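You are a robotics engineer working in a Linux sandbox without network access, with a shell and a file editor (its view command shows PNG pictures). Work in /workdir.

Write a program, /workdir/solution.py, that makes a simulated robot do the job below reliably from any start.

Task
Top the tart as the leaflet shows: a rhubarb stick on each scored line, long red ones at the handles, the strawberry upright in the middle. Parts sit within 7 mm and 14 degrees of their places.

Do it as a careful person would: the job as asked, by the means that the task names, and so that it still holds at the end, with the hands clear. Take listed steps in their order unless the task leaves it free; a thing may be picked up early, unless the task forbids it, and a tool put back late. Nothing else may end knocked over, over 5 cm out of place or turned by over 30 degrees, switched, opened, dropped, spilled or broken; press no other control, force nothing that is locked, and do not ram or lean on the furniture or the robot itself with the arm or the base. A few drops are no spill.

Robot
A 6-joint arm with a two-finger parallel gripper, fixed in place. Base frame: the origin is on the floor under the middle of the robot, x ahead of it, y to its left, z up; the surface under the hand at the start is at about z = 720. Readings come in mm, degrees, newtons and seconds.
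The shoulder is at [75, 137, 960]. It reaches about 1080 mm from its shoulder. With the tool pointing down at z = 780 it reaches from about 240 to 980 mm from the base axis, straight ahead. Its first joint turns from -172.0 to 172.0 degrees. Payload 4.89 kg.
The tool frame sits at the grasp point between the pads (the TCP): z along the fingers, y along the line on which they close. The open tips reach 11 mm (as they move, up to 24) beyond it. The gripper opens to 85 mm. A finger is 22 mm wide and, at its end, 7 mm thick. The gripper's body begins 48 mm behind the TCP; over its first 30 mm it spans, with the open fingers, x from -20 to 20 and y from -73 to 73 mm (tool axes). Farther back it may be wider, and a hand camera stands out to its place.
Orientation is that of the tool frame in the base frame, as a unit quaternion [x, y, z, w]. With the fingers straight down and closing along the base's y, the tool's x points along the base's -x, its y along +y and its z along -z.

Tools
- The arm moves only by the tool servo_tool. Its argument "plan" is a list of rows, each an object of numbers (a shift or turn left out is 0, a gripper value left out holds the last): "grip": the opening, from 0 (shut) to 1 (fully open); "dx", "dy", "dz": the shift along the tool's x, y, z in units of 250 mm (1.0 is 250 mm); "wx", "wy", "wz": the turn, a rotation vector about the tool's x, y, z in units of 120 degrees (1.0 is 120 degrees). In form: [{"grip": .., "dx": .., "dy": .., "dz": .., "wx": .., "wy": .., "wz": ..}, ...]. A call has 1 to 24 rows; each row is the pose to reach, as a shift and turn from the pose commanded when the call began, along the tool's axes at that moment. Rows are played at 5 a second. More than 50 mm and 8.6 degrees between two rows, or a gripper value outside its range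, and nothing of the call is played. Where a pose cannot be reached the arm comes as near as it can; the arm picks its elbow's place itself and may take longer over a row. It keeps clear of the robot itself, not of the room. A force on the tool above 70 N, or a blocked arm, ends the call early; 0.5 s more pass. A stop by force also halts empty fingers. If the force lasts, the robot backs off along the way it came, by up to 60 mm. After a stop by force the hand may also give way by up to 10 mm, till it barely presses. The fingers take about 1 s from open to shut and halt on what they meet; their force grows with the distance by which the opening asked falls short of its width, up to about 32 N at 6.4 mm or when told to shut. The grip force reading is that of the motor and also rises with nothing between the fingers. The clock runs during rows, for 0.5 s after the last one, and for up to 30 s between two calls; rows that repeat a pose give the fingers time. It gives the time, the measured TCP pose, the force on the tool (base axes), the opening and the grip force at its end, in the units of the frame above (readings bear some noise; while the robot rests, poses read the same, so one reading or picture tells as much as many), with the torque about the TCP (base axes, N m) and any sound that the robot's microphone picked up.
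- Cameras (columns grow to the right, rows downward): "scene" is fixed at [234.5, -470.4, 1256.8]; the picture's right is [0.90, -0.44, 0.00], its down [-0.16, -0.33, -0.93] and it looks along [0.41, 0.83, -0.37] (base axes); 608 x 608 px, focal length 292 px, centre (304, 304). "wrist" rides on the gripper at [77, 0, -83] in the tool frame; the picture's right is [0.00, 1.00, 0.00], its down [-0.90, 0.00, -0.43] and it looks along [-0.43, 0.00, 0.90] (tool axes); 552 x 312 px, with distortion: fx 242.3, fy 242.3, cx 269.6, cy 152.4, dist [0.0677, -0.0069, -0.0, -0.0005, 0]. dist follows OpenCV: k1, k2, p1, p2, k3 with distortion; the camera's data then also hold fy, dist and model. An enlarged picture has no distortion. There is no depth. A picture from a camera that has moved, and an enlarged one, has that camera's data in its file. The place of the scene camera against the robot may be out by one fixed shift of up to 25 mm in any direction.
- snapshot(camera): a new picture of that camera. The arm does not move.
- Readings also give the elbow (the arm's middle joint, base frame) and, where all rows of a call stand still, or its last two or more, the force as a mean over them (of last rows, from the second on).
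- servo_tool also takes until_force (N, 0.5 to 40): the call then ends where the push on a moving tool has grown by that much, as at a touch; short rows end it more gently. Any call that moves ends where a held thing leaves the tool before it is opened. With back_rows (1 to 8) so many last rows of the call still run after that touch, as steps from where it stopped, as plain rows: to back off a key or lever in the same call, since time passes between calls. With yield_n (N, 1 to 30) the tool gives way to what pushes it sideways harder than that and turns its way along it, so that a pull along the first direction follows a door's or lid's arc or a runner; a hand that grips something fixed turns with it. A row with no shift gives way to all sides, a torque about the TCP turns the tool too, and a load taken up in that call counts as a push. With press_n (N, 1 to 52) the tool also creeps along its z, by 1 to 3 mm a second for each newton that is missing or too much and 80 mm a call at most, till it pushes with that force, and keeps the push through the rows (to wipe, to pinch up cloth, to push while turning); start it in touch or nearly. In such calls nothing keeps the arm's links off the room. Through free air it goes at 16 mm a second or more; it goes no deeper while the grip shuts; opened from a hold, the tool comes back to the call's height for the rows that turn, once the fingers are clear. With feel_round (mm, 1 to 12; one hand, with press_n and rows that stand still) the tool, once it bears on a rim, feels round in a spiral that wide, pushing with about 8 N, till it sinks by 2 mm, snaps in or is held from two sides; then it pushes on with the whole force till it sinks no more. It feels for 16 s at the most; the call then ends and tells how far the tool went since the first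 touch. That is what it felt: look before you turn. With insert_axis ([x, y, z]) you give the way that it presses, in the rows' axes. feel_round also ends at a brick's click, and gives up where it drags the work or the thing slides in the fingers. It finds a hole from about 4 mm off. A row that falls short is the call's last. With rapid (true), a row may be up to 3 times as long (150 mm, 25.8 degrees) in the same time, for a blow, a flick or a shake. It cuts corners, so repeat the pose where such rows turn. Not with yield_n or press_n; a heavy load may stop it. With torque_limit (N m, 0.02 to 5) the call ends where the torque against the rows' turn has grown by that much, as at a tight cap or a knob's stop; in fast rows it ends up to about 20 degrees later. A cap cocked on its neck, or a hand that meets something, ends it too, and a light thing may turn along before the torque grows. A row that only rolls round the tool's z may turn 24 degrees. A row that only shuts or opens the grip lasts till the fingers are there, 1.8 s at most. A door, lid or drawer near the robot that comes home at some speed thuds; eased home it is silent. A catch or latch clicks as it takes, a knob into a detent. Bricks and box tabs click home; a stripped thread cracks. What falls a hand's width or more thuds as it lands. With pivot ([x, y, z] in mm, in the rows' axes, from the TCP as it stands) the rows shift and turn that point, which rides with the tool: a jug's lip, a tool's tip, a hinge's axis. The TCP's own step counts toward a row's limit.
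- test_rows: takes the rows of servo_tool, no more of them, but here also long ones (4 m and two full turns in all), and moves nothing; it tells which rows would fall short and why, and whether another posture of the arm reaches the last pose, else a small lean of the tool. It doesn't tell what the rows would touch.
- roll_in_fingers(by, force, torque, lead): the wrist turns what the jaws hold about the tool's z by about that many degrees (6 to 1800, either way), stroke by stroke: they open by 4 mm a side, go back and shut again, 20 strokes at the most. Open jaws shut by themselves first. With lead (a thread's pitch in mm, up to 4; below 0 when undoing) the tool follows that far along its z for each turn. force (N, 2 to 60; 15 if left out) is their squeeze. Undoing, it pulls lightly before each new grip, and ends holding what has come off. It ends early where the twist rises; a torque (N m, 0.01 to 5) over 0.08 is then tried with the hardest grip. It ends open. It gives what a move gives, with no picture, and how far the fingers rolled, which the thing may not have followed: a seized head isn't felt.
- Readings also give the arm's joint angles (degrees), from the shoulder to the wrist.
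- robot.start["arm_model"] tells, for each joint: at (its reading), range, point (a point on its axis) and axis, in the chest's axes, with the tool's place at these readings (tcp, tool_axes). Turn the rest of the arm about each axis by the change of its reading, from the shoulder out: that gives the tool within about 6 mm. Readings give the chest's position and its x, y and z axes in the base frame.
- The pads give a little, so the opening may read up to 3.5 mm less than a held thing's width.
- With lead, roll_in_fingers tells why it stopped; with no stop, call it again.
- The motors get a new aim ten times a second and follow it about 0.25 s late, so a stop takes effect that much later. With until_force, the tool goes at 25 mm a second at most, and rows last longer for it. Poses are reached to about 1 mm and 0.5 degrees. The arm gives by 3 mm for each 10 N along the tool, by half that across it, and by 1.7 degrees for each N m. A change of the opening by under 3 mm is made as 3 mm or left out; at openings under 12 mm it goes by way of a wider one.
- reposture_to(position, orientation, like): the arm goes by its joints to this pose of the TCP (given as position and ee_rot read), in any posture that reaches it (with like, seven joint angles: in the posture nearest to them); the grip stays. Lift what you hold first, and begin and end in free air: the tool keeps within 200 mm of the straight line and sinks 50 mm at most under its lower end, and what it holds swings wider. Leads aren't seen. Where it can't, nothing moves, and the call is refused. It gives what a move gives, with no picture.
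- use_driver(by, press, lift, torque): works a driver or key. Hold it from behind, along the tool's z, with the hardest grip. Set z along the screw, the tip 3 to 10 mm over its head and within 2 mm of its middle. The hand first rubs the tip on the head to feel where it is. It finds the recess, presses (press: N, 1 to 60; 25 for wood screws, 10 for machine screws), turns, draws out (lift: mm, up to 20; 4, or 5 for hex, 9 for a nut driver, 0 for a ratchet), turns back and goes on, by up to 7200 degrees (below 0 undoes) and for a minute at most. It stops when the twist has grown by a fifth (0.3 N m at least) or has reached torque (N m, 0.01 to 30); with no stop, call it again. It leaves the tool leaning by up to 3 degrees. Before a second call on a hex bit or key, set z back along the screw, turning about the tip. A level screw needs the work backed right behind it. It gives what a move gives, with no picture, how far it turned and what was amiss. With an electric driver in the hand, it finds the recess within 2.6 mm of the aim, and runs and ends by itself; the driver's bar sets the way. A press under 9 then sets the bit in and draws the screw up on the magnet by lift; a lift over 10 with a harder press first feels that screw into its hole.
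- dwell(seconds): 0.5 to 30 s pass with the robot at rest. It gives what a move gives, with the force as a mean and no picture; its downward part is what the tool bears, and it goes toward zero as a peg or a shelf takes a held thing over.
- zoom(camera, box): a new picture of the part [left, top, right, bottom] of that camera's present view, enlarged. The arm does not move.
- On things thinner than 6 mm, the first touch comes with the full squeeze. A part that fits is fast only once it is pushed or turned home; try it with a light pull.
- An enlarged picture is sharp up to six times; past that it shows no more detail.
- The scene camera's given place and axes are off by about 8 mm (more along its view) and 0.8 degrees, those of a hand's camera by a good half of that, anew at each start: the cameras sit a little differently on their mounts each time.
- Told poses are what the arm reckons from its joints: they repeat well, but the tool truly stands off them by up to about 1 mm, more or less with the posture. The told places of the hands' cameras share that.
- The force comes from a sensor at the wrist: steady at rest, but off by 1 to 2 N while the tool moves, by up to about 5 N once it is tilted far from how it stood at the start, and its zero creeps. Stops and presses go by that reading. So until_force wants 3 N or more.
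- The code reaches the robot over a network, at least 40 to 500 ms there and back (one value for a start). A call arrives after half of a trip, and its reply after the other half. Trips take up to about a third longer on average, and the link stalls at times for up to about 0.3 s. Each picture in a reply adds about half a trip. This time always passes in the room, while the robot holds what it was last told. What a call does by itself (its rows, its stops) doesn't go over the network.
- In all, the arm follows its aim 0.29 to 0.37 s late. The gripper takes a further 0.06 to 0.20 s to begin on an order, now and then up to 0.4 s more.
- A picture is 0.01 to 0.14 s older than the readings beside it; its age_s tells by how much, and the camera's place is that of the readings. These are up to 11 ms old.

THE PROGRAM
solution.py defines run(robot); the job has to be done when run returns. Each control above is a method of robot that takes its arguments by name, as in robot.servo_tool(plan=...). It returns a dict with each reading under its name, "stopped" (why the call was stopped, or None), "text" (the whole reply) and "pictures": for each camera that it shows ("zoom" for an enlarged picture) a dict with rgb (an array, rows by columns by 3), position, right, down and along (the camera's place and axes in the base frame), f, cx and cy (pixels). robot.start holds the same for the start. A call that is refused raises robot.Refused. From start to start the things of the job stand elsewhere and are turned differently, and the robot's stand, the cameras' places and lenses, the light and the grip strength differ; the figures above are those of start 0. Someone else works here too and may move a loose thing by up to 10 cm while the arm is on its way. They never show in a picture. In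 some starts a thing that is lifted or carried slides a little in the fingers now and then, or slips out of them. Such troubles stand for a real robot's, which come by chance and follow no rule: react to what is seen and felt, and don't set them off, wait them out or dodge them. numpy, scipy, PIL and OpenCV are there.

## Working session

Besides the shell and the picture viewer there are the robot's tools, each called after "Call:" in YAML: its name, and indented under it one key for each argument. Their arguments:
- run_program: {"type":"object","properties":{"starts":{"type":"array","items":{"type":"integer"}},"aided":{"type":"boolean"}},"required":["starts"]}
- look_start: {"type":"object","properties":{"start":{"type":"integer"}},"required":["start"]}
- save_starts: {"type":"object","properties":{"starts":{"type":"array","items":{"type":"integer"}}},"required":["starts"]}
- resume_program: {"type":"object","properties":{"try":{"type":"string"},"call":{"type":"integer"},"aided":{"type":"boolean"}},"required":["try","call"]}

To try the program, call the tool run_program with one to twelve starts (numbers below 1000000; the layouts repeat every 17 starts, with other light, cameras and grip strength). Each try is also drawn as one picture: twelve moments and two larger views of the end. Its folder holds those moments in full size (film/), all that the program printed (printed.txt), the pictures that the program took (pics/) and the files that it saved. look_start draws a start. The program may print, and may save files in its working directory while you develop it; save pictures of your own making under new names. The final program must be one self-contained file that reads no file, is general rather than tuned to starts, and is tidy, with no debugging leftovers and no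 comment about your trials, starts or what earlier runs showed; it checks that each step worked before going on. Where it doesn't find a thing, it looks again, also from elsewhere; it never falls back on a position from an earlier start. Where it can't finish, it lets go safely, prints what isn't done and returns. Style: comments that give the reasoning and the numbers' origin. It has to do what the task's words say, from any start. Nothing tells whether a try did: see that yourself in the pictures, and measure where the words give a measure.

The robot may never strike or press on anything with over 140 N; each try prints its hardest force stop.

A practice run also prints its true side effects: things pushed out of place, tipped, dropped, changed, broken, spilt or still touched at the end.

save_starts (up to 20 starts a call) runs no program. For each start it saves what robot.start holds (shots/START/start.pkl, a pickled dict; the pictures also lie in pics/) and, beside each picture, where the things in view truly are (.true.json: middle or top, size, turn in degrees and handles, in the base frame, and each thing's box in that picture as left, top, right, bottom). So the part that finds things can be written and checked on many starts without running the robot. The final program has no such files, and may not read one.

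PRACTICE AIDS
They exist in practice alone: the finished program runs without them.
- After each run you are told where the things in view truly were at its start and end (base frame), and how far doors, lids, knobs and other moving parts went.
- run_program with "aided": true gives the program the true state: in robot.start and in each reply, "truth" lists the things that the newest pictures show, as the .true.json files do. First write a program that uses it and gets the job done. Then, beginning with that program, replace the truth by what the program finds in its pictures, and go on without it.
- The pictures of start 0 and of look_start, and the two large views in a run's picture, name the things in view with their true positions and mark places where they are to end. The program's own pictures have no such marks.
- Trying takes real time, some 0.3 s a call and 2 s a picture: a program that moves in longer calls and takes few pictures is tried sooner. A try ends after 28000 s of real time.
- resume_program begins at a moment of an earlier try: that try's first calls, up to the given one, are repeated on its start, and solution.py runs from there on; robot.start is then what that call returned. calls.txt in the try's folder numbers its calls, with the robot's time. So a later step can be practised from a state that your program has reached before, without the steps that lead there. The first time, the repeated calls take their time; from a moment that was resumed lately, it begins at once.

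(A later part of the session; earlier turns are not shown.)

Call:
run_program:
  starts: [17,18,19,32]
  aided: true

```text
start 17: the program ran to its end; ended at 771 s after 359 calls; force stops 0; side effects: none; picture: runs/024_start17/film.png
truly, at the start (base frame, mm): long red rhubarb stick middle [416.0, 630.0, 736.0], turned 51.0 degrees; long green rhubarb stick middle [210.0, 614.0, 736.0], turned 162.0 degrees; long red rhubarb stick middle [532.0, 148.0, 733.0], turned 32.0 degrees; long green rhubarb stick middle [496.0, 735.0, 728.0], turned 134.0 degrees; long red rhubarb stick middle [420.0, 785.0, 728.0], turned -34.0 degrees; long green rhubarb stick middle [737.0, 173.0, 736.0], turned 78.0 degrees; long red rhubarb stick middle [703.0, 212.0, 736.0], turned -137.0 degrees; long green rhubarb stick middle [238.0, 675.0, 734.0], turned -22.0 degrees; long red rhubarb stick middle [615.0, 46.0, 728.0], turned 143.0 degrees; long green rhubarb stick middle [637.0, 159.0, 736.0], turned -141.0 degrees; long red rhubarb stick middle [349.0, 563.0, 736.0], turned 52.0 degrees; long green rhubarb stick middle [793.0, 283.0, 736.0], turned -22.0 degrees; short pink rhubarb stick middle [319.0, 487.0, 736.0], turned -172.0 degrees; short pink rhubarb stick middle [640.0, 250.0, 736.0], turned 85.0 degrees; short pink rhubarb stick middle [791.0, 220.0, 736.0], turned -37.0 degrees; short pink rhubarb stick middle [287.0, 632.0, 736.0], turned -117.0 degrees
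truly, at the end (base frame, mm): long red rhubarb stick middle [472.0, 505.0, 750.0], turned 135.0 degrees; long green rhubarb stick middle [587.0, 503.0, 750.0], turned 45.0 degrees; long red rhubarb stick middle [509.0, 366.0, 750.0], turned 75.0 degrees; long green rhubarb stick middle [450.0, 467.0, 750.0], turned 165.0 degrees; long red rhubarb stick middle [611.0, 468.0, 750.0], turned 15.0 degrees; long green rhubarb stick middle [610.0, 425.0, 750.0], turned 165.0 degrees; long red rhubarb stick middle [590.0, 387.0, 750.0], turned 135.0 degrees; long green rhubarb stick middle [509.0, 527.0, 750.0], turned -75.0 degrees; long red rhubarb stick middle [551.0, 527.0, 750.0], turned -105.0 degrees; long green rhubarb stick middle [472.0, 388.0, 750.0], turned -135.0 degrees; long red rhubarb stick middle [451.0, 425.0, 750.0], turned 15.0 degrees; long green rhubarb stick middle [552.0, 365.0, 750.0], turned -75.0 degrees; short pink rhubarb stick middle [496.0, 456.0, 750.0], turned 165.0 degrees; short pink rhubarb stick middle [503.0, 418.0, 750.0], turned 45.0 degrees; short pink rhubarb stick middle [540.0, 409.0, 750.0], turned 105.0 degrees; short pink rhubarb stick middle [566.0, 438.0, 750.0], turned -15.0 degrees
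The tart is topped.
clock 770.9 calls 359 views 116 cpu 122

start 18: the program ran to its end; ended at 686 s after 323 calls; force stops 0; side effects: none; picture: runs/024_start18/film.png
truly, at the start (base frame, mm): long red rhubarb stick middle [419.0, 694.0, 736.0], turned 51.0 degrees; long green rhubarb stick middle [185.0, 706.0, 728.0], turned 48.0 degrees; long red rhubarb stick middle [512.0, 268.0, 728.0], turned -137.0 degrees; long green rhubarb stick middle [357.0, 709.0, 736.0], turned 99.0 degrees; long red rhubarb stick middle [344.0, 817.0, 736.0], turned -34.0 degrees; long green rhubarb stick middle [775.0, 320.0, 736.0], turned 147.0 degrees; long red rhubarb stick middle [723.0, 342.0, 736.0], turned 43.0 degrees; long green rhubarb stick middle [271.0, 709.0, 736.0], turned 45.0 degrees; long red rhubarb stick middle [701.0, 251.0, 736.0], turned 12.0 degrees; long green rhubarb stick middle [631.0, 223.0, 735.0], turned -153.0 degrees; long red rhubarb stick middle [357.0, 602.0, 736.0], turned 177.0 degrees; long green rhubarb stick middle [769.0, 397.0, 736.0], turned 122.0 degrees; short pink rhubarb stick middle [301.0, 494.0, 728.0], turned 15.0 degrees; short pink rhubarb stick middle [851.0, 384.0, 736.0], turned 162.0 degrees; short pink rhubarb stick middle [281.0, 649.0, 736.0], turned -39.0 degrees; short pink rhubarb stick middle [211.0, 542.0, 732.0], turned 95.0 degrees
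truly, at the end (base frame, mm): long red rhubarb stick middle [451.0, 495.0, 750.0], turned 15.0 degrees; long green rhubarb stick middle [510.0, 596.0, 750.0], turned 105.0 degrees; long red rhubarb stick middle [509.0, 437.0, 750.0], turned -105.0 degrees; long green rhubarb stick middle [450.0, 537.0, 750.0], turned 165.0 degrees; long red rhubarb stick middle [551.0, 597.0, 750.0], turned -105.0 degrees; long green rhubarb stick middle [611.0, 495.0, 750.0], turned 165.0 degrees; long red rhubarb stick middle [590.0, 456.0, 750.0], turned -45.0 degrees; long green rhubarb stick middle [588.0, 575.0, 750.0], turned 45.0 degrees; long red rhubarb stick middle [611.0, 538.0, 750.0], turned 15.0 degrees; long green rhubarb stick middle [471.0, 457.0, 750.0], turned -135.0 degrees; long red rhubarb stick middle [472.0, 575.0, 750.0], turned 135.0 degrees; long green rhubarb stick middle [550.0, 438.0, 750.0], turned 105.0 degrees; short pink rhubarb stick middle [496.0, 526.0, 750.0], turned -15.0 degrees; short pink rhubarb stick middle [505.0, 491.0, 750.0], turned -135.0 degrees; short pink rhubarb stick middle [540.0, 479.0, 750.0], turned 105.0 degrees; short pink rhubarb stick middle [566.0, 507.0, 750.0], turned -15.0 degrees
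The tart is topped.
clock 679.7 calls 323 views 107 cpu 105

start 19: the program ran to its end; ended at 744 s after 337 calls; force stops 0; side effects: none; picture: runs/024_start19/film.png
truly, at the start (base frame, mm): long red rhubarb stick middle [453.0, 659.0, 736.0], turned -65.0 degrees; long green rhubarb stick middle [168.0, 533.0, 733.0], turned -70.0 degrees; long red rhubarb stick middle [525.0, 221.0, 732.0], turned -164.0 degrees; long green rhubarb stick middle [382.0, 682.0, 736.0], turned 40.0 degrees; long green rhubarb stick middle [728.0, 184.0, 736.0], turned 43.0 degrees; long red rhubarb stick middle [688.0, 224.0, 736.0], turned 40.0 degrees; long red rhubarb stick middle [661.0, 117.0, 736.0], turned 53.0 degrees; long green rhubarb stick middle [621.0, 157.0, 736.0], turned 42.0 degrees; long red rhubarb stick middle [335.0, 602.0, 736.0], turned 149.0 degrees; long green rhubarb stick middle [736.0, 298.0, 736.0], turned -150.0 degrees; short pink rhubarb stick middle [287.0, 458.0, 736.0], turned -137.0 degrees; short pink rhubarb stick middle [613.0, 291.0, 733.0], turned 68.0 degrees; short pink rhubarb stick middle [792.0, 389.0, 728.0], turned -45.0 degrees; short pink rhubarb stick middle [255.0, 540.0, 736.0], turned 44.0 degrees; strawberry middle [388.0, 346.0, 735.0], turned -176.0 degrees; chalk sign middle [757.0, 57.0, 748.0], turned -45.0 degrees
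truly, at the end (base frame, mm): long red rhubarb stick middle [471.0, 505.0, 750.0], turned -45.0 degrees; long green rhubarb stick middle [509.0, 526.0, 750.0], turned -75.0 degrees; long red rhubarb stick middle [510.0, 365.0, 750.0], turned -105.0 degrees; long green rhubarb stick middle [452.0, 467.0, 750.0], turned -15.0 degrees; long red rhubarb stick middle [552.0, 525.0, 750.0], turned -105.0 degrees; long green rhubarb stick middle [611.0, 423.0, 750.0], turned -15.0 degrees; long red rhubarb stick middle [589.0, 386.0, 750.0], turned -45.0 degrees; long green rhubarb stick middle [590.0, 505.0, 750.0], turned 45.0 degrees; long red rhubarb stick middle [609.0, 467.0, 750.0], turned 15.0 degrees; long green rhubarb stick middle [551.0, 366.0, 750.0], turned 105.0 degrees; long red rhubarb stick middle [450.0, 424.0, 750.0], turned -165.0 degrees; long green rhubarb stick middle [473.0, 388.0, 750.0], turned -135.0 degrees; short pink rhubarb stick middle [497.0, 455.0, 750.0], turned 165.0 degrees; short pink rhubarb stick middle [504.0, 419.0, 750.0], turned 45.0 degrees; short pink rhubarb stick middle [557.0, 472.0, 750.0], turned 45.0 degrees; short pink rhubarb stick middle [541.0, 410.0, 750.0], turned -75.0 degrees
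The tart is topped.
clock 743.7 calls 337 views 109 cpu 114

start 32: the program ran to its end; ended at 738 s after 364 calls; force stops 0; side effects: none; picture: runs/024_start32/film.png
truly, at the start (base frame, mm): long red rhubarb stick middle [744.0, -415.0, 736.0], turned 121.0 degrees; long green rhubarb stick middle [633.0, -111.0, 736.0], turned 83.0 degrees; long red rhubarb stick middle [302.0, -510.0, 736.0], turned 157.0 degrees; long green rhubarb stick middle [764.0, -355.0, 736.0], turned 22.0 degrees; long red rhubarb stick middle [855.0, -300.0, 736.0], turned -22.0 degrees; long green rhubarb stick middle [255.0, -657.0, 736.0], turned -47.0 degrees; long red rhubarb stick middle [305.0, -636.0, 736.0], turned 178.0 degrees; long green rhubarb stick middle [790.0, -170.0, 727.0], turned 135.0 degrees; long red rhubarb stick middle [104.0, -587.0, 732.0], turned 14.0 degrees; long green rhubarb stick middle [187.0, -513.0, 735.0], turned -168.0 degrees; long red rhubarb stick middle [672.0, -356.0, 736.0], turned 112.0 degrees; long green rhubarb stick middle [362.0, -684.0, 736.0], turned -46.0 degrees; short pink rhubarb stick middle [529.0, -225.0, 736.0], turned 20.0 degrees; short pink rhubarb stick middle [369.0, -607.0, 736.0], turned -148.0 degrees; short pink rhubarb stick middle [442.0, -675.0, 736.0], turned -178.0 degrees; short pink rhubarb stick middle [349.0, -742.0, 736.0], turned 12.0 degrees
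truly, at the end (base frame, mm): long red rhubarb stick middle [459.0, -517.0, 750.0], turned 45.0 degrees; long green rhubarb stick middle [573.0, -517.0, 750.0], turned -46.0 degrees; long red rhubarb stick middle [496.0, -380.0, 750.0], turned 105.0 degrees; long green rhubarb stick middle [539.0, -380.0, 750.0], turned 75.0 degrees; long red rhubarb stick middle [538.0, -539.0, 750.0], turned -75.0 degrees; long green rhubarb stick middle [495.0, -539.0, 750.0], turned -105.0 degrees; long red rhubarb stick middle [438.0, -438.0, 750.0], turned 165.0 degrees; long green rhubarb stick middle [597.0, -439.0, 750.0], turned -165.0 degrees; long red rhubarb stick middle [596.0, -482.0, 750.0], turned -15.0 degrees; long green rhubarb stick middle [458.0, -401.0, 750.0], turned 135.0 degrees; long red rhubarb stick middle [575.0, -403.0, 750.0], turned 45.0 degrees; long green rhubarb stick middle [437.0, -481.0, 750.0], turned 15.0 degrees; short pink rhubarb stick middle [507.0, -497.0, 750.0], turned 75.0 degrees; short pink rhubarb stick middle [490.0, -433.0, 750.0], turned -45.0 degrees; short pink rhubarb stick middle [480.0, -469.0, 750.0], turned -165.0 degrees; short pink rhubarb stick middle [542.0, -486.0, 750.0], turned -45.0 degrees
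The tart is topped.
clock 737.7 calls 364 views 118 cpu 118
```

```bash
cd /workdir; for s in 17 18 19 32; do echo == $s; grep -E "blocked|no route|no way|no plan|travel stopped|put aside|lost at|search|Traceback|stage|gone|stopped|text" runs/024_start$s/log.txt | cut -c1-220; grep berry runs/024_start$s/log.txt | cut -c1-150; done; ls runs/024_start17
```

```text
== 17
[416s c203 v68]   plan stage 20.2 w 50 62 lean 40 in hand [ 0.   0.  22.9] goal [494.6 252.4 729.4] y150 p0 r-102
[453s c219 v73]   plan stage 13.9 w 50 62 lean 10 in hand [-4.  -0.  17.9] goal [336.6 410.4 731.6] y-90 p0 r-30
[608s c287 v92]   plan stage 12.0 w 50 62 lean 20 in hand [-4.   0.  20.4] goal [336.6 410.4 728.3] y90 p0 r0
[710s c328 v103]   plan stage 12.2 w 19 31 lean 31 in hand [ 8.   0.  22.7] goal [494.6 252.4 728.3] y-30 p0 r0
[48s c29 v14] parts {'strawberry': 1, 'pink': 6, 'red': 6, 'green': 6}
[48s c29 v14] slot strawberry 0 try 1 part strawberry [420.7 319.9 735. ] 0.9
[64s c31 v15]   fit strawberry 1 0.97 [420.8 319.3 734.8] y2 p-0 r0  cert inf cover [0.95]
[66s c33 v16]   fit strawberry 2 0.85 [420.7 318.7 734.8] y2 p0 r0  cert inf cover [0.93, 0.92]
[73s c36 v16]   berry 28.0 28.3 0.3
[76s c38 v16]   berry 27.8 28.3 0.1
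[78s c40 v16]   berry 27.6 28.1 1.0
[91s c47 v18]   check strawberry 0 0.85 off [1.2 0. ]  cert inf
[761s c352 v110]   check strawberry 0 0.92 off [1.6 0. ]  cert inf
== 18
[626s c294 v96]   plan stage 11.0 w 50 62 lean 30 in hand [ 4.   0.  17.9] goal [494.3 322.5 728.4] y60 p0 r0
[52s c29 v14] parts {'strawberry': 1, 'pink': 6, 'red': 6, 'green': 6}
[52s c29 v14] slot strawberry 0 try 1 part strawberry [384.3 442.4 735. ] 0.89
[69s c31 v15]   fit strawberry 1 0.96 [384.8 440.3 734.9] y0 p0 r-0  cert inf cover [0.95]
[72s c33 v16]   fit strawberry 2 0.48 [384.8 440.3 734.9] y0 p0 r-0  cert inf cover [0.95, 0.0]
[74s c35 v17] slot strawberry 0 try 2 part strawberry [337.4 508.7 735. ] 0.85
[78s c37 v18]   fit strawberry 1 0.96 [336.6 510.8 734.9] y-5 p-0 r0  cert inf cover [0.95]
[81s c39 v19]   fit strawberry 2 0.88 [336.5 510.  734.9] y-5 p0 r-0  cert inf cover [0.93, 0.92]
[88s c42 v19]   berry 28.0 28.4 0.1
[90s c44 v19]   berry 27.8 28.4 0.1
[92s c46 v19]   berry 27.6 27.5 0.7
[95s c48 v19]   berry 27.4 27.5 1.1
[108s c58 v24]   check strawberry 0 0.78 off [0.8 0. ]  cert inf
[680s c319 v103]   check strawberry 0 0.89 off [1.3 0. ]  cert inf
== 19
[172s c79 v29]   plan stage 10.0 w 32 44 lean 20 in hand [ 0.   0.  20.4] goal [480.2 743.4 727.8] y-30 p0 r0
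[445s c201 v65]   plan stage 9.3 w 50 62 lean 10 in hand [ 0.   0.  17.9] goal [494.2 251.4 727.8] y60 p0 r0
[618s c279 v88]   plan stage 9.6 w 50 62 lean 10 in hand [-4.   0.  17.9] goal [494.2 251.4 727.8] y30 p0 r0
[54s c29 v14] parts {'strawberry': 1, 'pink': 6, 'red': 6, 'green': 6}
[54s c29 v14] slot strawberry 0 try 1 part strawberry [386.9 346.5 734.4] 0.91
[73s c31 v15]   fit strawberry 1 0.97 [388.4 344.7 734.3] y1 p0 r-0  cert inf cover [0.96]
[75s c33 v16]   fit strawberry 2 0.91 [388.  344.8 734.2] y-1 p0 r0  cert inf cover [0.95, 0.93]
[83s c36 v16]   berry 28.0 28.5 0.1
[85s c38 v16]   berry 27.8 28.5 0.1
[88s c40 v16]   berry 27.6 27.6 1.0
[101s c47 v18]   check strawberry 0 0.88 off [1. 0.]  cert inf
[733s c331 v104]   check strawberry 0 0.88 off [1.8 0. ]  cert inf
== 32
[363s c185 v63]   plan stage 9.6 w 50 62 lean 10 in hand [-4.   0.  17.9] goal [ 322.8 -423.9  728.5] y-30 p0 r0
[419s c210 v70]   plan stage 9.2 w 50 62 lean 10 in hand [-4.  -0.  17.9] goal [ 322.8 -423.9  728.5] y0 p0 r0
[561s c280 v92]   plan stage 9.6 w 50 62 lean 10 in hand [-4.  -0.  17.9] goal [ 322.8 -423.9  728.5] y-60 p0 r0
[651s c321 v103]   plan stage 20.7 w 50 62 lean 30 in hand [ 0.  -0.  22.9] goal [ 322.8 -423.9  729.5] y150 p0 r-102
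[680s c334 v106]   plan stage 13.1 w 50 62 lean 40 in hand [ 0.  -0.  20.4] goal [ 480.8 -265.9  730.4] y150 p0 r-15
[46s c29 v14] parts {'strawberry': 1, 'pink': 6, 'red': 6, 'green': 6}
[46s c29 v14] slot strawberry 0 try 1 part strawberry [ 319.9 -418.   735.1] 0.91
[62s c31 v15]   fit strawberry 1 0.98 [ 319.9 -419.2  735. ] y1 p0 r0  cert inf cover [0.96]
[64s c33 v16]   fit strawberry 2 0.84 [ 319.2 -419.9  735. ] y1 p-0 r-0  cert inf cover [0.93, 0.93]
[71s c36 v16]   berry 28.0 28.3 0.3
[73s c38 v16]   berry 27.8 28.3 0.0
[75s c40 v16]   berry 27.6 28.0 1.4
[87s c50 v21]   check strawberry 0 0.86 off [1. 0.]  cert inf
[728s c358 v113]   check strawberry 0 0.9 off [2. 0.]  cert inf
calls.txt
film
film.png
log.txt
pics
printed.txt
solution.py
views.pkl
world.pkl.gz
```

View /workdir/runs/024_start17/film.png

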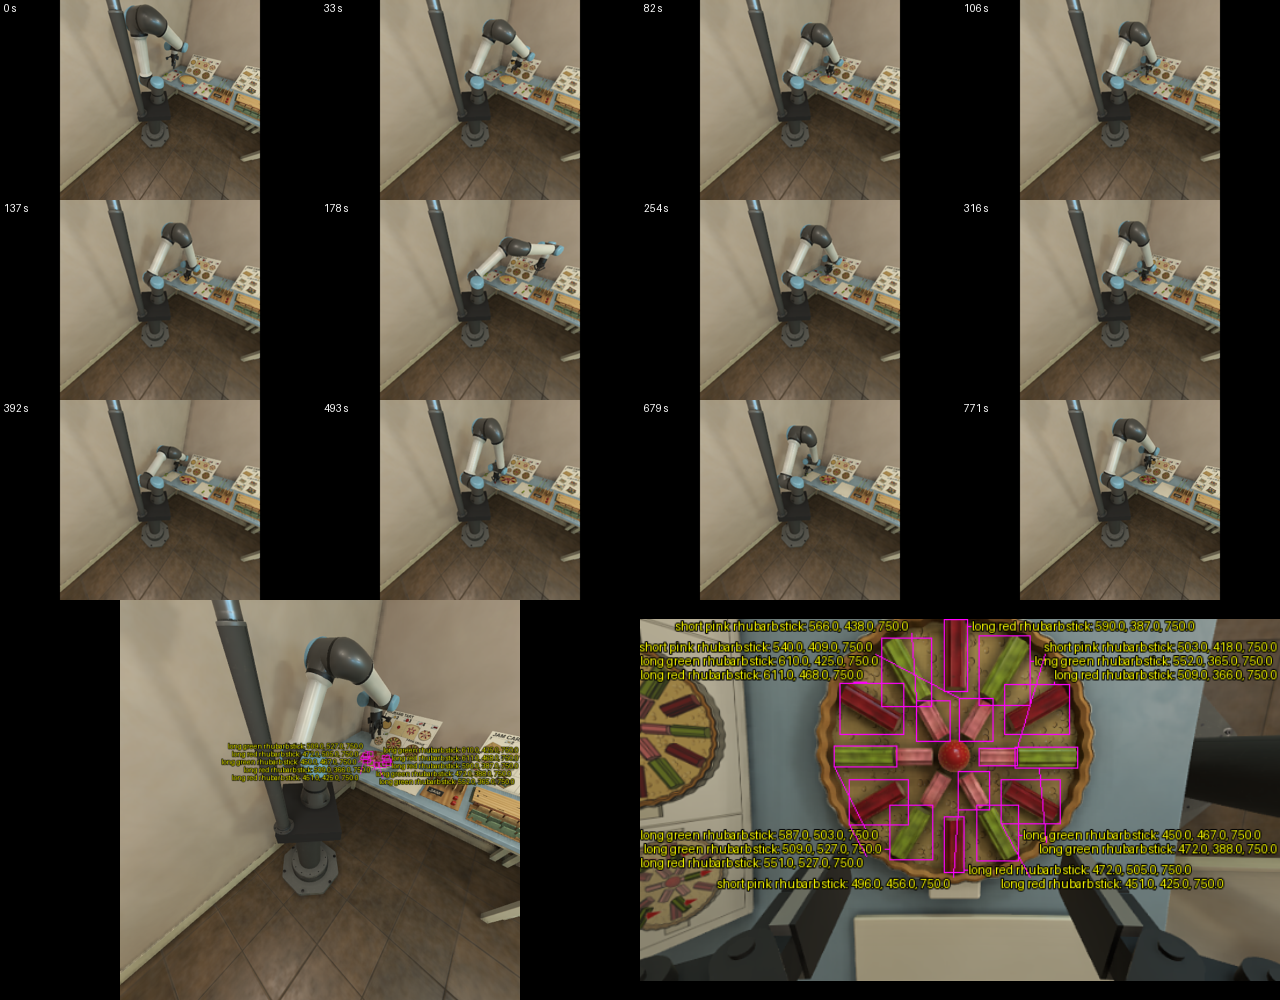

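Call:
run_program:
  starts: [20,21,22,23,24,25]
  aided: true

```text
start 20: the program ran to its end; ended at 802 s after 390 calls; force stops 0; side effects: none; picture: runs/025_start20/film.png
truly, at the start (base frame, mm): long red rhubarb stick middle [447.0, 683.0, 736.0], turned 39.0 degrees; long green rhubarb stick middle [145.0, 692.0, 728.0], turned 36.0 degrees; long red rhubarb stick middle [563.0, 270.0, 736.0], turned -69.0 degrees; long green rhubarb stick middle [445.0, 758.0, 732.0], turned -92.0 degrees; long red rhubarb stick middle [347.0, 811.0, 736.0], turned 157.0 degrees; long green rhubarb stick middle [728.0, 255.0, 736.0], turned 43.0 degrees; long red rhubarb stick middle [688.0, 295.0, 736.0], turned 40.0 degrees; long green rhubarb stick middle [245.0, 676.0, 736.0], turned -139.0 degrees; long red rhubarb stick middle [661.0, 188.0, 736.0], turned 53.0 degrees; long green rhubarb stick middle [621.0, 228.0, 736.0], turned 42.0 degrees; long red rhubarb stick middle [308.0, 606.0, 736.0], turned 27.0 degrees; long green rhubarb stick middle [824.0, 401.0, 731.0], turned 149.0 degrees; short pink rhubarb stick middle [235.0, 545.0, 736.0], turned -120.0 degrees; short pink rhubarb stick middle [642.0, 317.0, 736.0], turned 4.0 degrees; short pink rhubarb stick middle [660.0, 371.0, 736.0], turned -167.0 degrees; short pink rhubarb stick middle [795.0, 322.0, 736.0], turned 43.0 degrees
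truly, at the end (base frame, mm): long red rhubarb stick middle [471.0, 574.0, 750.0], turned -45.0 degrees; long green rhubarb stick middle [510.0, 596.0, 750.0], turned 105.0 degrees; long red rhubarb stick middle [510.0, 437.0, 750.0], turned -105.0 degrees; long green rhubarb stick middle [449.0, 537.0, 750.0], turned -15.0 degrees; long red rhubarb stick middle [610.0, 538.0, 750.0], turned -165.0 degrees; long green rhubarb stick middle [552.0, 438.0, 750.0], turned 105.0 degrees; long red rhubarb stick middle [552.0, 596.0, 750.0], turned 75.0 degrees; long green rhubarb stick middle [589.0, 574.0, 750.0], turned -135.0 degrees; long red rhubarb stick middle [589.0, 457.0, 750.0], turned 135.0 degrees; long green rhubarb stick middle [473.0, 457.0, 750.0], turned 45.0 degrees; long red rhubarb stick middle [451.0, 495.0, 750.0], turned 15.0 degrees; long green rhubarb stick middle [609.0, 495.0, 750.0], turned 165.0 degrees; short pink rhubarb stick middle [557.0, 542.0, 750.0], turned -135.0 degrees; short pink rhubarb stick middle [504.0, 490.0, 750.0], turned 45.0 degrees; short pink rhubarb stick middle [495.0, 525.0, 750.0], turned 165.0 degrees; short pink rhubarb stick middle [540.0, 480.0, 750.0], turned 105.0 degrees
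The tart is topped.
clock 798.2 calls 390 views 122 cpu 110

start 21: the program ran to its end; ended at 691 s after 320 calls; force stops 0; side effects: none; picture: runs/025_start21/film.png
truly, at the start (base frame, mm): long red rhubarb stick middle [444.0, 777.0, 736.0], turned 107.0 degrees; long green rhubarb stick middle [154.0, 751.0, 728.0], turned 42.0 degrees; long red rhubarb stick middle [534.0, 320.0, 736.0], turned 13.0 degrees; long green rhubarb stick middle [396.0, 825.0, 736.0], turned 33.0 degrees; long green rhubarb stick middle [714.0, 303.0, 736.0], turned -44.0 degrees; long red rhubarb stick middle [673.0, 385.0, 736.0], turned 94.0 degrees; long green rhubarb stick middle [315.0, 813.0, 736.0], turned 75.0 degrees; long red rhubarb stick middle [673.0, 269.0, 736.0], turned 91.0 degrees; long green rhubarb stick middle [614.0, 309.0, 736.0], turned 58.0 degrees; long red rhubarb stick middle [396.0, 709.0, 736.0], turned -81.0 degrees; long green rhubarb stick middle [772.0, 448.0, 736.0], turned -45.0 degrees; short pink rhubarb stick middle [317.0, 672.0, 736.0], turned 175.0 degrees; short pink rhubarb stick middle [609.0, 402.0, 736.0], turned 20.0 degrees; short pink rhubarb stick middle [759.0, 522.0, 734.0], turned -137.0 degrees; short pink rhubarb stick middle [280.0, 744.0, 736.0], turned -172.0 degrees; short pink rhubarb stick middle [215.0, 598.0, 728.0], turned -4.0 degrees
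truly, at the end (base frame, mm): long red rhubarb stick middle [453.0, 567.0, 750.0], turned -165.0 degrees; long green rhubarb stick middle [508.0, 666.0, 750.0], turned 105.0 degrees; long red rhubarb stick middle [508.0, 507.0, 750.0], turned 76.0 degrees; long green rhubarb stick middle [452.0, 607.0, 750.0], turned -15.0 degrees; long red rhubarb stick middle [550.0, 669.0, 750.0], turned 76.0 degrees; long green rhubarb stick middle [609.0, 566.0, 750.0], turned 164.0 degrees; long red rhubarb stick middle [588.0, 529.0, 750.0], turned 135.0 degrees; long green rhubarb stick middle [588.0, 646.0, 750.0], turned 45.0 degrees; long red rhubarb stick middle [610.0, 609.0, 750.0], turned -165.0 degrees; long green rhubarb stick middle [471.0, 530.0, 750.0], turned 45.0 degrees; long red rhubarb stick middle [472.0, 645.0, 750.0], turned -45.0 degrees; long green rhubarb stick middle [551.0, 509.0, 750.0], turned -75.0 degrees; short pink rhubarb stick middle [496.0, 596.0, 750.0], turned 165.0 degrees; short pink rhubarb stick middle [503.0, 561.0, 750.0], turned 45.0 degrees; short pink rhubarb stick middle [540.0, 551.0, 750.0], turned -75.0 degrees; short pink rhubarb stick middle [567.0, 578.0, 750.0], turned -15.0 degrees
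The tart is topped.
clock 686.2 calls 320 views 105 cpu 82

start 22: the program ran to its end; ended at 691 s after 345 calls; force stops 0; side effects: none; picture: runs/025_start22/film.png
truly, at the start (base frame, mm): long red rhubarb stick middle [853.0, 102.0, 736.0], turned 77.0 degrees; long green rhubarb stick middle [608.0, 230.0, 736.0], turned 1.0 degrees; long red rhubarb stick middle [629.0, -294.0, 736.0], turned 124.0 degrees; long green rhubarb stick middle [778.0, 172.0, 736.0], turned -170.0 degrees; long red rhubarb stick middle [818.0, 234.0, 736.0], turned 109.0 degrees; long green rhubarb stick middle [695.0, -435.0, 736.0], turned -2.0 degrees; long red rhubarb stick middle [657.0, -379.0, 736.0], turned 69.0 degrees; long green rhubarb stick middle [703.0, 230.0, 736.0], turned 0.0 degrees; long red rhubarb stick middle [600.0, -435.0, 736.0], turned 8.0 degrees; long green rhubarb stick middle [532.0, -412.0, 733.0], turned -33.0 degrees; long red rhubarb stick middle [724.0, 119.0, 736.0], turned 29.0 degrees; long green rhubarb stick middle [781.0, -363.0, 736.0], turned 178.0 degrees; short pink rhubarb stick middle [561.0, 23.0, 728.0], turned -59.0 degrees; short pink rhubarb stick middle [695.0, -321.0, 736.0], turned 5.0 degrees; short pink rhubarb stick middle [764.0, -310.0, 736.0], turned 142.0 degrees; short pink rhubarb stick middle [826.0, -430.0, 736.0], turned 53.0 degrees
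truly, at the end (base frame, mm): long red rhubarb stick middle [811.0, -152.0, 750.0], turned 150.0 degrees; long green rhubarb stick middle [780.0, -39.0, 750.0], turned 60.0 degrees; long red rhubarb stick middle [668.0, -69.0, 750.0], turned 150.0 degrees; long green rhubarb stick middle [699.0, -40.0, 750.0], turned 120.0 degrees; long red rhubarb stick middle [811.0, -68.0, 750.0], turned 31.0 degrees; long green rhubarb stick middle [781.0, -182.0, 750.0], turned -60.0 degrees; long red rhubarb stick middle [668.0, -151.0, 750.0], turned 30.0 degrees; long green rhubarb stick middle [822.0, -110.0, 750.0], turned 0.0 degrees; long red rhubarb stick middle [739.0, -193.0, 750.0], turned 90.0 degrees; long green rhubarb stick middle [698.0, -183.0, 750.0], turned -120.0 degrees; long red rhubarb stick middle [739.0, -26.0, 750.0], turned 90.0 degrees; long green rhubarb stick middle [657.0, -110.0, 750.0], turned -180.0 degrees; short pink rhubarb stick middle [721.0, -79.0, 750.0], turned -60.0 degrees; short pink rhubarb stick middle [720.0, -142.0, 750.0], turned 60.0 degrees; short pink rhubarb stick middle [704.0, -110.0, 750.0], turned 180.0 degrees; short pink rhubarb stick middle [759.0, -143.0, 750.0], turned -60.0 degrees
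The tart is topped.
clock 690.5 calls 345 views 112 cpu 86

start 23: the program ran to its end; ended at 719 s after 296 calls; force stops 0; side effects: none; picture: runs/025_start23/film.png
truly, at the start (base frame, mm): long red rhubarb stick middle [500.0, 722.0, 736.0], turned -129.0 degrees; long green rhubarb stick middle [224.0, 629.0, 736.0], turned -169.0 degrees; long red rhubarb stick middle [581.0, 231.0, 736.0], turned -96.0 degrees; long green rhubarb stick middle [432.0, 712.0, 736.0], turned 36.0 degrees; long red rhubarb stick middle [392.0, 753.0, 736.0], turned 51.0 degrees; long green rhubarb stick middle [736.0, 215.0, 736.0], turned -154.0 degrees; long red rhubarb stick middle [677.0, 230.0, 736.0], turned 42.0 degrees; long green rhubarb stick middle [364.0, 695.0, 736.0], turned -47.0 degrees; long red rhubarb stick middle [606.0, 72.0, 732.0], turned -5.0 degrees; long green rhubarb stick middle [612.0, 161.0, 736.0], turned 44.0 degrees; long red rhubarb stick middle [358.0, 595.0, 736.0], turned -174.0 degrees; long green rhubarb stick middle [729.0, 315.0, 736.0], turned 136.0 degrees; short pink rhubarb stick middle [273.0, 435.0, 728.0], turned 9.0 degrees; short pink rhubarb stick middle [636.0, 269.0, 736.0], turned 52.0 degrees; short pink rhubarb stick middle [667.0, 317.0, 736.0], turned -12.0 degrees; short pink rhubarb stick middle [819.0, 275.0, 736.0], turned 177.0 degrees
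truly, at the end (base frame, mm): long red rhubarb stick middle [611.0, 466.0, 750.0], turned -165.0 degrees; long green rhubarb stick middle [509.0, 525.0, 750.0], turned -75.0 degrees; long red rhubarb stick middle [451.0, 423.0, 750.0], turned -165.0 degrees; long green rhubarb stick middle [451.0, 465.0, 750.0], turned -15.0 degrees; long red rhubarb stick middle [552.0, 525.0, 750.0], turned 75.0 degrees; long green rhubarb stick middle [609.0, 423.0, 750.0], turned -15.0 degrees; long red rhubarb stick middle [509.0, 367.0, 750.0], turned 75.0 degrees; long green rhubarb stick middle [589.0, 504.0, 750.0], turned -135.0 degrees; long red rhubarb stick middle [589.0, 386.0, 750.0], turned -45.0 degrees; long green rhubarb stick middle [472.0, 387.0, 750.0], turned 45.0 degrees; long red rhubarb stick middle [471.0, 504.0, 750.0], turned 135.0 degrees; long green rhubarb stick middle [552.0, 365.0, 750.0], turned 105.0 degrees; short pink rhubarb stick middle [539.0, 409.0, 750.0], turned -75.0 degrees; short pink rhubarb stick middle [505.0, 419.0, 750.0], turned 45.0 degrees; short pink rhubarb stick middle [495.0, 455.0, 750.0], turned -15.0 degrees; short pink rhubarb stick middle [521.0, 480.0, 750.0], turned 105.0 degrees
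The tart is topped.
clock 717.0 calls 296 views 98 cpu 76

start 24: the program ran to its end; ended at 1507 s after 532 calls; force stops 0; side effects: none; picture: runs/025_start24/film.png
truly, at the start (base frame, mm): long red rhubarb stick middle [487.0, 623.0, 736.0], turned 140.0 degrees; long green rhubarb stick middle [220.0, 561.0, 736.0], turned 113.0 degrees; long red rhubarb stick middle [616.0, 162.0, 736.0], turned 53.0 degrees; long green rhubarb stick middle [411.0, 635.0, 736.0], turned 36.0 degrees; long red rhubarb stick middle [370.0, 699.0, 736.0], turned 147.0 degrees; long green rhubarb stick middle [763.0, 149.0, 736.0], turned 43.0 degrees; long red rhubarb stick middle [740.0, 207.0, 736.0], turned -155.0 degrees; long green rhubarb stick middle [311.0, 663.0, 736.0], turned 24.0 degrees; long red rhubarb stick middle [721.0, 109.0, 736.0], turned -72.0 degrees; long green rhubarb stick middle [656.0, 122.0, 736.0], turned 42.0 degrees; long red rhubarb stick middle [435.0, 512.0, 732.0], turned 39.0 degrees; long green rhubarb stick middle [815.0, 267.0, 736.0], turned 86.0 degrees; short pink rhubarb stick middle [352.0, 462.0, 736.0], turned 144.0 degrees; short pink rhubarb stick middle [643.0, 239.0, 736.0], turned 147.0 degrees; short pink rhubarb stick middle [716.0, 284.0, 736.0], turned -121.0 degrees; short pink rhubarb stick middle [955.0, 325.0, 728.0], turned 120.0 degrees
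truly, at the end (base frame, mm): long red rhubarb stick middle [508.0, 469.0, 750.0], turned 134.0 degrees; long green rhubarb stick middle [544.0, 490.0, 750.0], turned -76.0 degrees; long red rhubarb stick middle [543.0, 332.0, 750.0], turned 74.0 degrees; long green rhubarb stick middle [487.0, 431.0, 750.0], turned -15.0 degrees; long red rhubarb stick middle [646.0, 431.0, 750.0], turned 15.0 degrees; long green rhubarb stick middle [645.0, 387.0, 750.0], turned -15.0 degrees; long red rhubarb stick middle [623.0, 351.0, 750.0], turned 135.0 degrees; long green rhubarb stick middle [625.0, 469.0, 750.0], turned 45.0 degrees; long red rhubarb stick middle [587.0, 490.0, 750.0], turned -105.0 degrees; long green rhubarb stick middle [507.0, 353.0, 750.0], turned 44.0 degrees; long red rhubarb stick middle [486.0, 389.0, 750.0], turned 15.0 degrees; long green rhubarb stick middle [586.0, 331.0, 750.0], turned 104.0 degrees; short pink rhubarb stick middle [531.0, 420.0, 750.0], turned 164.0 degrees; short pink rhubarb stick middle [576.0, 373.0, 750.0], turned 104.0 degrees; short pink rhubarb stick middle [539.0, 385.0, 750.0], turned -136.0 degrees; short pink rhubarb stick middle [955.0, 325.0, 728.0], turned 120.0 degrees
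Not done: the pink stick 330 degrees from the handle
clock 1500.2 calls 532 views 203 cpu 356

start 25: the program ran to its end; ended at 806 s after 360 calls; force stops 0; side effects: none; picture: runs/025_start25/film.png
truly, at the start (base frame, mm): long red rhubarb stick middle [356.0, 751.0, 736.0], turned -21.0 degrees; long green rhubarb stick middle [139.0, 680.0, 736.0], turned -45.0 degrees; long red rhubarb stick middle [512.0, 286.0, 736.0], turned 114.0 degrees; long green rhubarb stick middle [369.0, 850.0, 734.0], turned 1.0 degrees; long red rhubarb stick middle [302.0, 821.0, 736.0], turned 50.0 degrees; long green rhubarb stick middle [661.0, 268.0, 736.0], turned 87.0 degrees; long red rhubarb stick middle [642.0, 330.0, 736.0], turned 38.0 degrees; long red rhubarb stick middle [611.0, 223.0, 736.0], turned 51.0 degrees; long green rhubarb stick middle [572.0, 265.0, 736.0], turned 40.0 degrees; long red rhubarb stick middle [317.0, 729.0, 736.0], turned 130.0 degrees; long green rhubarb stick middle [711.0, 395.0, 736.0], turned 43.0 degrees; short pink rhubarb stick middle [583.0, 349.0, 736.0], turned -124.0 degrees; short pink rhubarb stick middle [742.0, 457.0, 735.0], turned -155.0 degrees; short pink rhubarb stick middle [834.0, 422.0, 728.0], turned 176.0 degrees; strawberry middle [386.0, 374.0, 735.0], turned -147.0 degrees; tart dish middle [495.0, 552.0, 736.0], turned -45.0 degrees
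truly, at the end (base frame, mm): long red rhubarb stick middle [437.0, 610.0, 750.0], turned -45.0 degrees; long green rhubarb stick middle [417.0, 573.0, 750.0], turned 165.0 degrees; long red rhubarb stick middle [415.0, 531.0, 750.0], turned -165.0 degrees; long green rhubarb stick middle [553.0, 610.0, 750.0], turned 45.0 degrees; long red rhubarb stick middle [574.0, 574.0, 750.0], turned 15.0 degrees; long green rhubarb stick middle [574.0, 531.0, 750.0], turned -16.0 degrees; long red rhubarb stick middle [473.0, 471.0, 750.0], turned 75.0 degrees; long green rhubarb stick middle [475.0, 632.0, 750.0], turned -75.0 degrees; long red rhubarb stick middle [553.0, 494.0, 750.0], turned 135.0 degrees; long green rhubarb stick middle [436.0, 493.0, 750.0], turned 45.0 degrees; long red rhubarb stick middle [516.0, 632.0, 750.0], turned 75.0 degrees; long green rhubarb stick middle [516.0, 473.0, 750.0], turned 105.0 degrees; short pink rhubarb stick middle [460.0, 562.0, 750.0], turned 165.0 degrees; short pink rhubarb stick middle [468.0, 525.0, 750.0], turned -135.0 degrees; short pink rhubarb stick middle [504.0, 516.0, 750.0], turned -76.0 degrees; short pink rhubarb stick middle [485.0, 586.0, 750.0], turned 105.0 degrees
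The tart is topped.
clock 805.1 calls 360 views 115 cpu 89
```

```bash
cd /workdir; for s in 20 21 22 23 25; do echo == $s; grep -E "blocked|no route|no way|no plan|travel stopped|put aside|lost at|search|Traceback|stage|gone|stopped|text" runs/025_start$s/log.txt | cut -c1-200; grep " berry" runs/025_start$s/log.txt | cut -c1-150; done; echo; grep -n "" runs/025_start24/log.txt | sed -n '1,3p;45,110p' | cut -c1-200
```

```text
== 20
[150s c80 v29]   plan stage 11.0 w 32 44 lean 30 in hand [-4.  -0.  20.4] goal [494.8 321.8 728.4] y30 p0 r0
[371s c190 v63]   plan stage 9.6 w 50 62 lean 10 in hand [-4.   0.  17.9] goal [494.8 321.8 728.4] y60 p0 r0
[448s c226 v72] search red
[567s c279 v90]   plan stage 9.6 w 50 62 lean 10 in hand [-4.  -0.  17.9] goal [494.8 321.8 728.4] y30 p0 r0
[623s c306 v97]   plan stage 10.7 w 50 62 lean 10 in hand [-0.   0.  17.9] goal [494.8 321.8 728.4] y150 p0 r0
[710s c346 v108]   plan stage 21.9 w 50 62 lean 40 in hand [ 0.   0.  22.9] goal [336.8 479.8 729.5] y90 p0 r87
[745s c361 v111]   plan stage 12.5 w 50 62 lean 10 in hand [-4.   0.  15.1] goal [336.8 479.8 731.7] y90 p0 r30
[74s c36 v16]   berry 28.0 27.9 0.7
[76s c38 v16]   berry 27.8 28.5 0.7
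[78s c40 v16]   berry 27.6 28.5 0.2
[80s c42 v16]   berry 27.5 27.6 1.4
== 21
[193s c93 v36]   plan stage 10.8 w 32 44 lean 0 in hand [ 0.   0.  25.4] goal [334.3 573.2 727.9] y60 p0 r0
[634s c293 v95]   plan stage 12.2 w 50 62 lean 30 in hand [ 4.   0.  17.9] goal [334.3 573.2 727.9] y30 p0 r0
[80s c36 v16]   berry 28.0 28.0 0.1
[82s c38 v16]   berry 27.8 28.4 0.8
== 22
[335s c170 v56]   plan stage 9.3 w 50 62 lean 10 in hand [ 0.   0.  17.9] goal [ 548.8 -166.1  727.6] y0 p0 r0
[524s c263 v84]   plan stage 9.3 w 50 62 lean 10 in hand [ 0.   0.  17.9] goal [ 548.8 -166.1  727.6] y0 p0 r0
[579s c288 v91]   plan stage 9.0 w 50 62 lean 10 in hand [ 4.   0.  15.1] goal [ 548.8 -166.1  727.6] y0 p0 r0
[632s c313 v98]   plan stage 9.0 w 50 62 lean 10 in hand [ 4.  -0.  15.1] goal [ 548.8 -166.1  727.6] y0 p0 r0
[75s c36 v16]   berry 28.0 27.9 0.2
[77s c38 v16]   berry 27.8 27.9 0.0
[80s c40 v16]   berry 27.6 27.9 0.0
[82s c42 v16]   berry 27.4 27.6 1.1
== 23
[91s c36 v16]   berry 28.0 27.9 0.1
[94s c38 v16]   berry 27.8 27.9 0.0
[98s c40 v16]   berry 27.6 27.9 0.0
[101s c42 v16]   berry 27.4 27.5 1.0
== 25
[320s c143 v47]   blocked on the way down [0.7 0.4 4.6] [-0.2, -0.8, 1.5]
[644s c287 v91]   plan stage 9.9 w 50 62 lean 15 in hand [ 0.   0.  17.9] goal [299.5 539.9 727.9] y0 p0 r0
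[684s c304 v94]   stopped: stopped in row 5: the held thing left the tool; the commanded pose is now the measured one [323.7, 545.6, 802.9]
[684s c304 v94]   travel stopped [323.7 545.6 802.9] [0.1, -0.3, -0.7]
[684s c304 v94]   lost at [323.7 545.6 802.9] 13.2
[738s c329 v102]   plan stage 13.0 w 50 62 lean 31 in hand [ 0.  -0.  17.9] goal [459.5 357.9 729.9] y-120 p0 r15
[82s c36 v16]   berry 28.0 28.0 0.0
[85s c38 v16]   berry 27.8 28.0 0.0
[88s c40 v16]   berry 27.6 28.0 0.1
[90s c42 v16]   berry 27.4 28.0 0.1
[93s c44 v16]   berry 27.2 27.2 1.0

1:[58s c29 v14] calibrated [-1.3 -1.2  1.9] [0.12, -0.32, 0.59] 0.15 8 6 tart [564.4 410.3 742.1] 134.7
2:[58s c29 v14] parts {'strawberry': 1, 'pink': 6, 'red': 6, 'green': 6}
3:[58s c29 v14] slot strawberry 0 try 1 part strawberry [457.4 254.2 734.7] 0.91
45:[225s c99 v34]   check pink 210 0.81 off [1.2 0.3] | TRUE ? cert 15.8
46:[225s c99 v34] slot pink 270 try 1 part pink [297.  547.5 736.1] 0.86
47:[229s c101 v35]   fit pink 1 0.94 [296.5 547.6 736.1] y136 p-0 r0 | TRUE ? cert 8.0 cover [0.96]
48:[232s c103 v36]   fit pink 2 0.47 [296.5 547.6 736.1] y136 p-0 r0 | TRUE ? cert 3.1 cover [0.96, 0.0]
49:[237s c105 v37] slot pink 270 try 2 part pink [344.8 506.2 736.1] 0.84
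50:[243s c107 v38]   fit pink 1 0.94 [343.3 507.6 736.1] y138 p-0 r0 | TRUE ? cert 10.1 cover [0.92]
51:[246s c109 v39]   fit pink 2 0.78 [343.7 507.6 736.1] y138 p-0 r0 | TRUE ? cert 22.3 cover [0.92, 0.86]
52:[246s c109 v39]   plan final 0.7 w 16 28 lean 0 in hand [ 7.   0.  18.5] goal [590.7 436.3 750.1] y45 p0 r0
53:[254s c111 v39]   gripped 15.3 14.7 width 15.9 [0.4, 0.0, 0.0]
54:[260s c114 v40]   in hand 0.57 [ 0.5  0.1 -0.2] [ 0.  -0.4  0. ] | TRUE ?
55:[266s c115 v40]   touch [ 0.1 -0.  -1.2]
56:[269s c118 v41]   check pink 270 0.84 off [1.  0.2] | TRUE ? cert 15.2
57:[269s c118 v41] slot pink 330 try 1 part pink [955.8 324.2 728.1] 0.88
58:[278s c121 v42]   fit pink 1 0.96 [954.9 325.5 728.1] y119 p0 r0 | TRUE d[ 0.1 -0.5 -0.1] dyaw 1 tilt 0 cert 14.3 cover [0.93]
59:[287s c124 v43]   fit pink 2 0.95 [954.9 325.6 728.1] y119 p-0 r0 | TRUE d[ 0.1 -0.6 -0.1] dyaw 1 tilt 0 cert 23.0 cover [0.93, 0.9]
60:[296s c127 v44]   fit pink 3 0.94 [954.8 325.6 728.1] y119 p0 r0 | TRUE d[ 0.2 -0.6 -0.1] dyaw 1 tilt 0 cert 30.5 cover [0.93, 0.9, 0.96]
61:[305s c130 v45]   fit pink 4 0.93 [954.9 325.6 728.1] y119 p-0 r0 | TRUE d[ 0.1 -0.6 -0.1] dyaw 1 tilt 0 cert 36.0 cover [0.93, 0.9, 0.95, 0.9]
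62:[305s c130 v45]   no plan
63:[311s c132 v46] slot pink 330 try 2 part pink [954.8 325.8 728.1] 0.91
64:[317s c134 v47]   fit pink 1 0.97 [954.6 325.4 728.1] y119 p0 r0 | TRUE d[ 0.4 -0.4 -0.1] dyaw 1 tilt 0 cert 9.0 cover [0.96]
65:[325s c137 v48]   fit pink 2 0.93 [954.8 325.6 728.1] y119 p-0 r0 | TRUE d[ 0.2 -0.6 -0.1] dyaw 1 tilt 0 cert 18.0 cover [0.96, 0.9]
66:[335s c140 v49]   fit pink 3 0.9 [954.7 325.4 728.1] y120 p0 r0 | TRUE d[ 0.3 -0.4 -0.1] dyaw 0 tilt 0 cert 28.8 cover [0.96, 0.9, 0.93]
67:[344s c143 v50]   fit pink 4 0.9 [954.8 325.5 728.1] y119 p-0 r0 | TRUE d[ 0.2 -0.5 -0.1] dyaw 1 tilt 0 cert 35.5 cover [0.96, 0.9, 0.92, 0.91]
68:[344s c143 v50]   no plan
69:[350s c145 v51] search pink
70:[409s c159 v58] slot pink 330 try 4 part pink [956.  322.6 728.1] 0.8
71:[420s c161 v59]   fit pink 1 0.95 [954.9 325.5 728.1] y120 p0 r0 | TRUE d[ 0.1 -0.5 -0.1] dyaw 0 tilt 0 cert 7.5 cover [0.93]
72:[430s c164 v60]   fit pink 2 0.93 [954.9 325.7 728.1] y119 p-0 r0 | TRUE d[ 0.1 -0.7 -0.1] dyaw 1 tilt 0 cert 18.3 cover [0.93, 0.91]
73:[437s c166 v61]   fit pink 3 0.88 [954.8 325.6 728.1] y119 p0 r0 | TRUE d[ 0.2 -0.6 -0.1] dyaw 1 tilt 0 cert 25.7 cover [0.93, 0.91, 0.94]
74:[444s c168 v62]   fit pink 4 0.89 [954.9 325.6 728.1] y119 p-0 r0 | TRUE d[ 0.1 -0.6 -0.1] dyaw 1 tilt 0 cert 36.2 cover [0.93, 0.91, 0.94, 0.9]
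75:[444s c168 v62]   no plan
76:[449s c170 v63] slot pink 330 try 5 part pink [954.8 325.8 728.1] 0.91
77:[457s c172 v64]   fit pink 1 0.96 [954.9 325.6 728.1] y120 p0 r0 | TRUE d[ 0.1 -0.6 -0.1] dyaw 0 tilt 0 cert 10.3 cover [0.92]
78:[466s c175 v65]   fit pink 2 0.92 [955.  325.7 728.1] y119 p-0 r0 | TRUE d[-0.  -0.7 -0.1] dyaw 1 tilt 0 cert 19.2 cover [0.92, 0.9]
79:[473s c177 v66]   fit pink 3 0.84 [954.9 325.6 728.1] y119 p0 r0 | TRUE d[ 0.1 -0.6 -0.1] dyaw 1 tilt 0 cert 28.5 cover [0.93, 0.9, 0.94]
80:[480s c179 v67]   fit pink 4 0.86 [955.  325.7 728.1] y119 p-0 r0 | TRUE d[ 0.  -0.7 -0.1] dyaw 1 tilt 0 cert 35.5 cover [0.93, 0.9, 0.94, 0.91]
81:[480s c179 v67]   no plan
82:[486s c181 v68] search pink
83:[554s c195 v75] slot pink 330 try 7 part pink [955.7 324.4 728.1] 0.88
84:[570s c197 v76]   fit pink 1 0.97 [954.7 325.4 728.1] y119 p0 r0 | TRUE d[ 0.3 -0.4 -0.1] dyaw 1 tilt 0 cert 11.9 cover [0.93]
85:[580s c200 v77]   fit pink 2 0.94 [954.7 325.5 728.1] y119 p-0 r0 | TRUE d[ 0.3 -0.5 -0.1] dyaw 1 tilt 0 cert 19.7 cover [0.92, 0.91]
86:[586s c202 v78]   fit pink 3 0.92 [954.6 325.4 728.1] y119 p0 r0 | TRUE d[ 0.4 -0.4 -0.1] dyaw 1 tilt 0 cert 27.7 cover [0.92, 0.91, 0.96]
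87:[594s c204 v79]   fit pink 4 0.89 [954.7 325.5 728.1] y119 p-0 r0 | TRUE d[ 0.3 -0.5 -0.1] dyaw 1 tilt 0 cert 34.9 cover [0.92, 0.91, 0.95, 0.9]
88:[594s c204 v79]   no plan
89:[599s c206 v80] slot pink 330 try 8 part pink [954.9 325.4 728.1] 0.9
90:[607s c208 v81]   fit pink 1 0.97 [954.8 325.5 728.1] y120 p0 r-0 | TRUE d[ 0.2 -0.5 -0.1] dyaw 0 tilt 0 cert 10.7 cover [0.92]
91:[616s c211 v82]   fit pink 2 0.94 [954.8 325.6 728.1] y119 p-0 r0 | TRUE d[ 0.2 -0.6 -0.1] dyaw 1 tilt 0 cert 19.0 cover [0.93, 0.9]
92:[623s c213 v83]   fit pink 3 0.86 [954.7 325.5 728.1] y119 p0 r0 | TRUE d[ 0.3 -0.5 -0.1] dyaw 1 tilt 0 cert 26.6 cover [0.92, 0.9, 0.94]
93:[630s c215 v84]   fit pink 4 0.85 [954.8 325.6 728.1] y119 p-0 r0 | TRUE d[ 0.2 -0.6 -0.1] dyaw 1 tilt 0 cert 33.8 cover [0.93, 0.9, 0.93, 0.9]
94:[630s c215 v84]   no plan
95:[636s c217 v85] search pink
96:[676s c225 v89] slot pink 330 try 10 part pink [722.  100.3 736.1] 0.73
97:[693s c227 v90]   gone or other kind
98:[699s c229 v91] slot red 0 try 1 part red [432.9 511.9 728.1] 0.73
99:[704s c231 v92]   fit red 1 0.75 [435.6 513.7 736.1] y39 p0 r0 | TRUE d[-0.6 -1.7 -4.1] dyaw -0 tilt 34 cert 0.6 cover [0.87]
100:[708s c233 v93]   fit red 2 0.89 [433.9 512.2 730.9] y39 p-1 r33 | TRUE d[ 1.1 -0.2  1.1] dyaw -0 tilt 34 cert 14.9 cover [0.89, 0.94]
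101:[708s c233 v93]   plan stage 11.1 w 50 62 lean 1 in hand [ 4.  -0.  20.4] goal [528.4 216.3 730.1] y30 p0 r15
102:[716s c235 v93]   gripped 49.0 14.6 width 50.0 [0.0, 0.7, 0.1]
103:[721s c238 v94]   in hand 0.56 [-2.2  0.1  0.1] [0. 0. 0.] | TRUE d[ 0.5 -0.6  0.1] dyaw -0 tilt 17
104:[727s c239 v94]   touch [-1.  -0.3 -0.6]
105:[730s c241 v94] slot red 0 try 2 part red [486.  624.  736.1] 0.84
106:[734s c243 v95]   fit red 1 0.97 [486.3 623.  736.1] y140 p0 r0 | TRUE d[ 0.7  0.  -0.1] dyaw 0 tilt 0 cert 10.2 cover [0.96]
107:[738s c245 v96]   fit red 2 0.9 [486.2 623.1 736.1] y140 p0 r-0 | TRUE d[ 0.8 -0.1 -0.1] dyaw 0 tilt 0 cert 22.6 cover [0.97, 0.88]
108:[738s c245 v96]   plan final 0.0 w 19 31 lean 0 in hand [-0.   0.  18.4] goal [506.4 469.  750.1] y135 p0 r0
109:[744s c247 v96]   gripped 18.0 17.1 width 18.6 [0.0, 0.6, -0.1]
110:[748s c250 v97]   in hand 0.69 [-0.1  0.  -0.1] [ 0.  -0.3  0. ] | TRUE d[ 0.8 -0.4  0.5] dyaw -0 tilt 0
```

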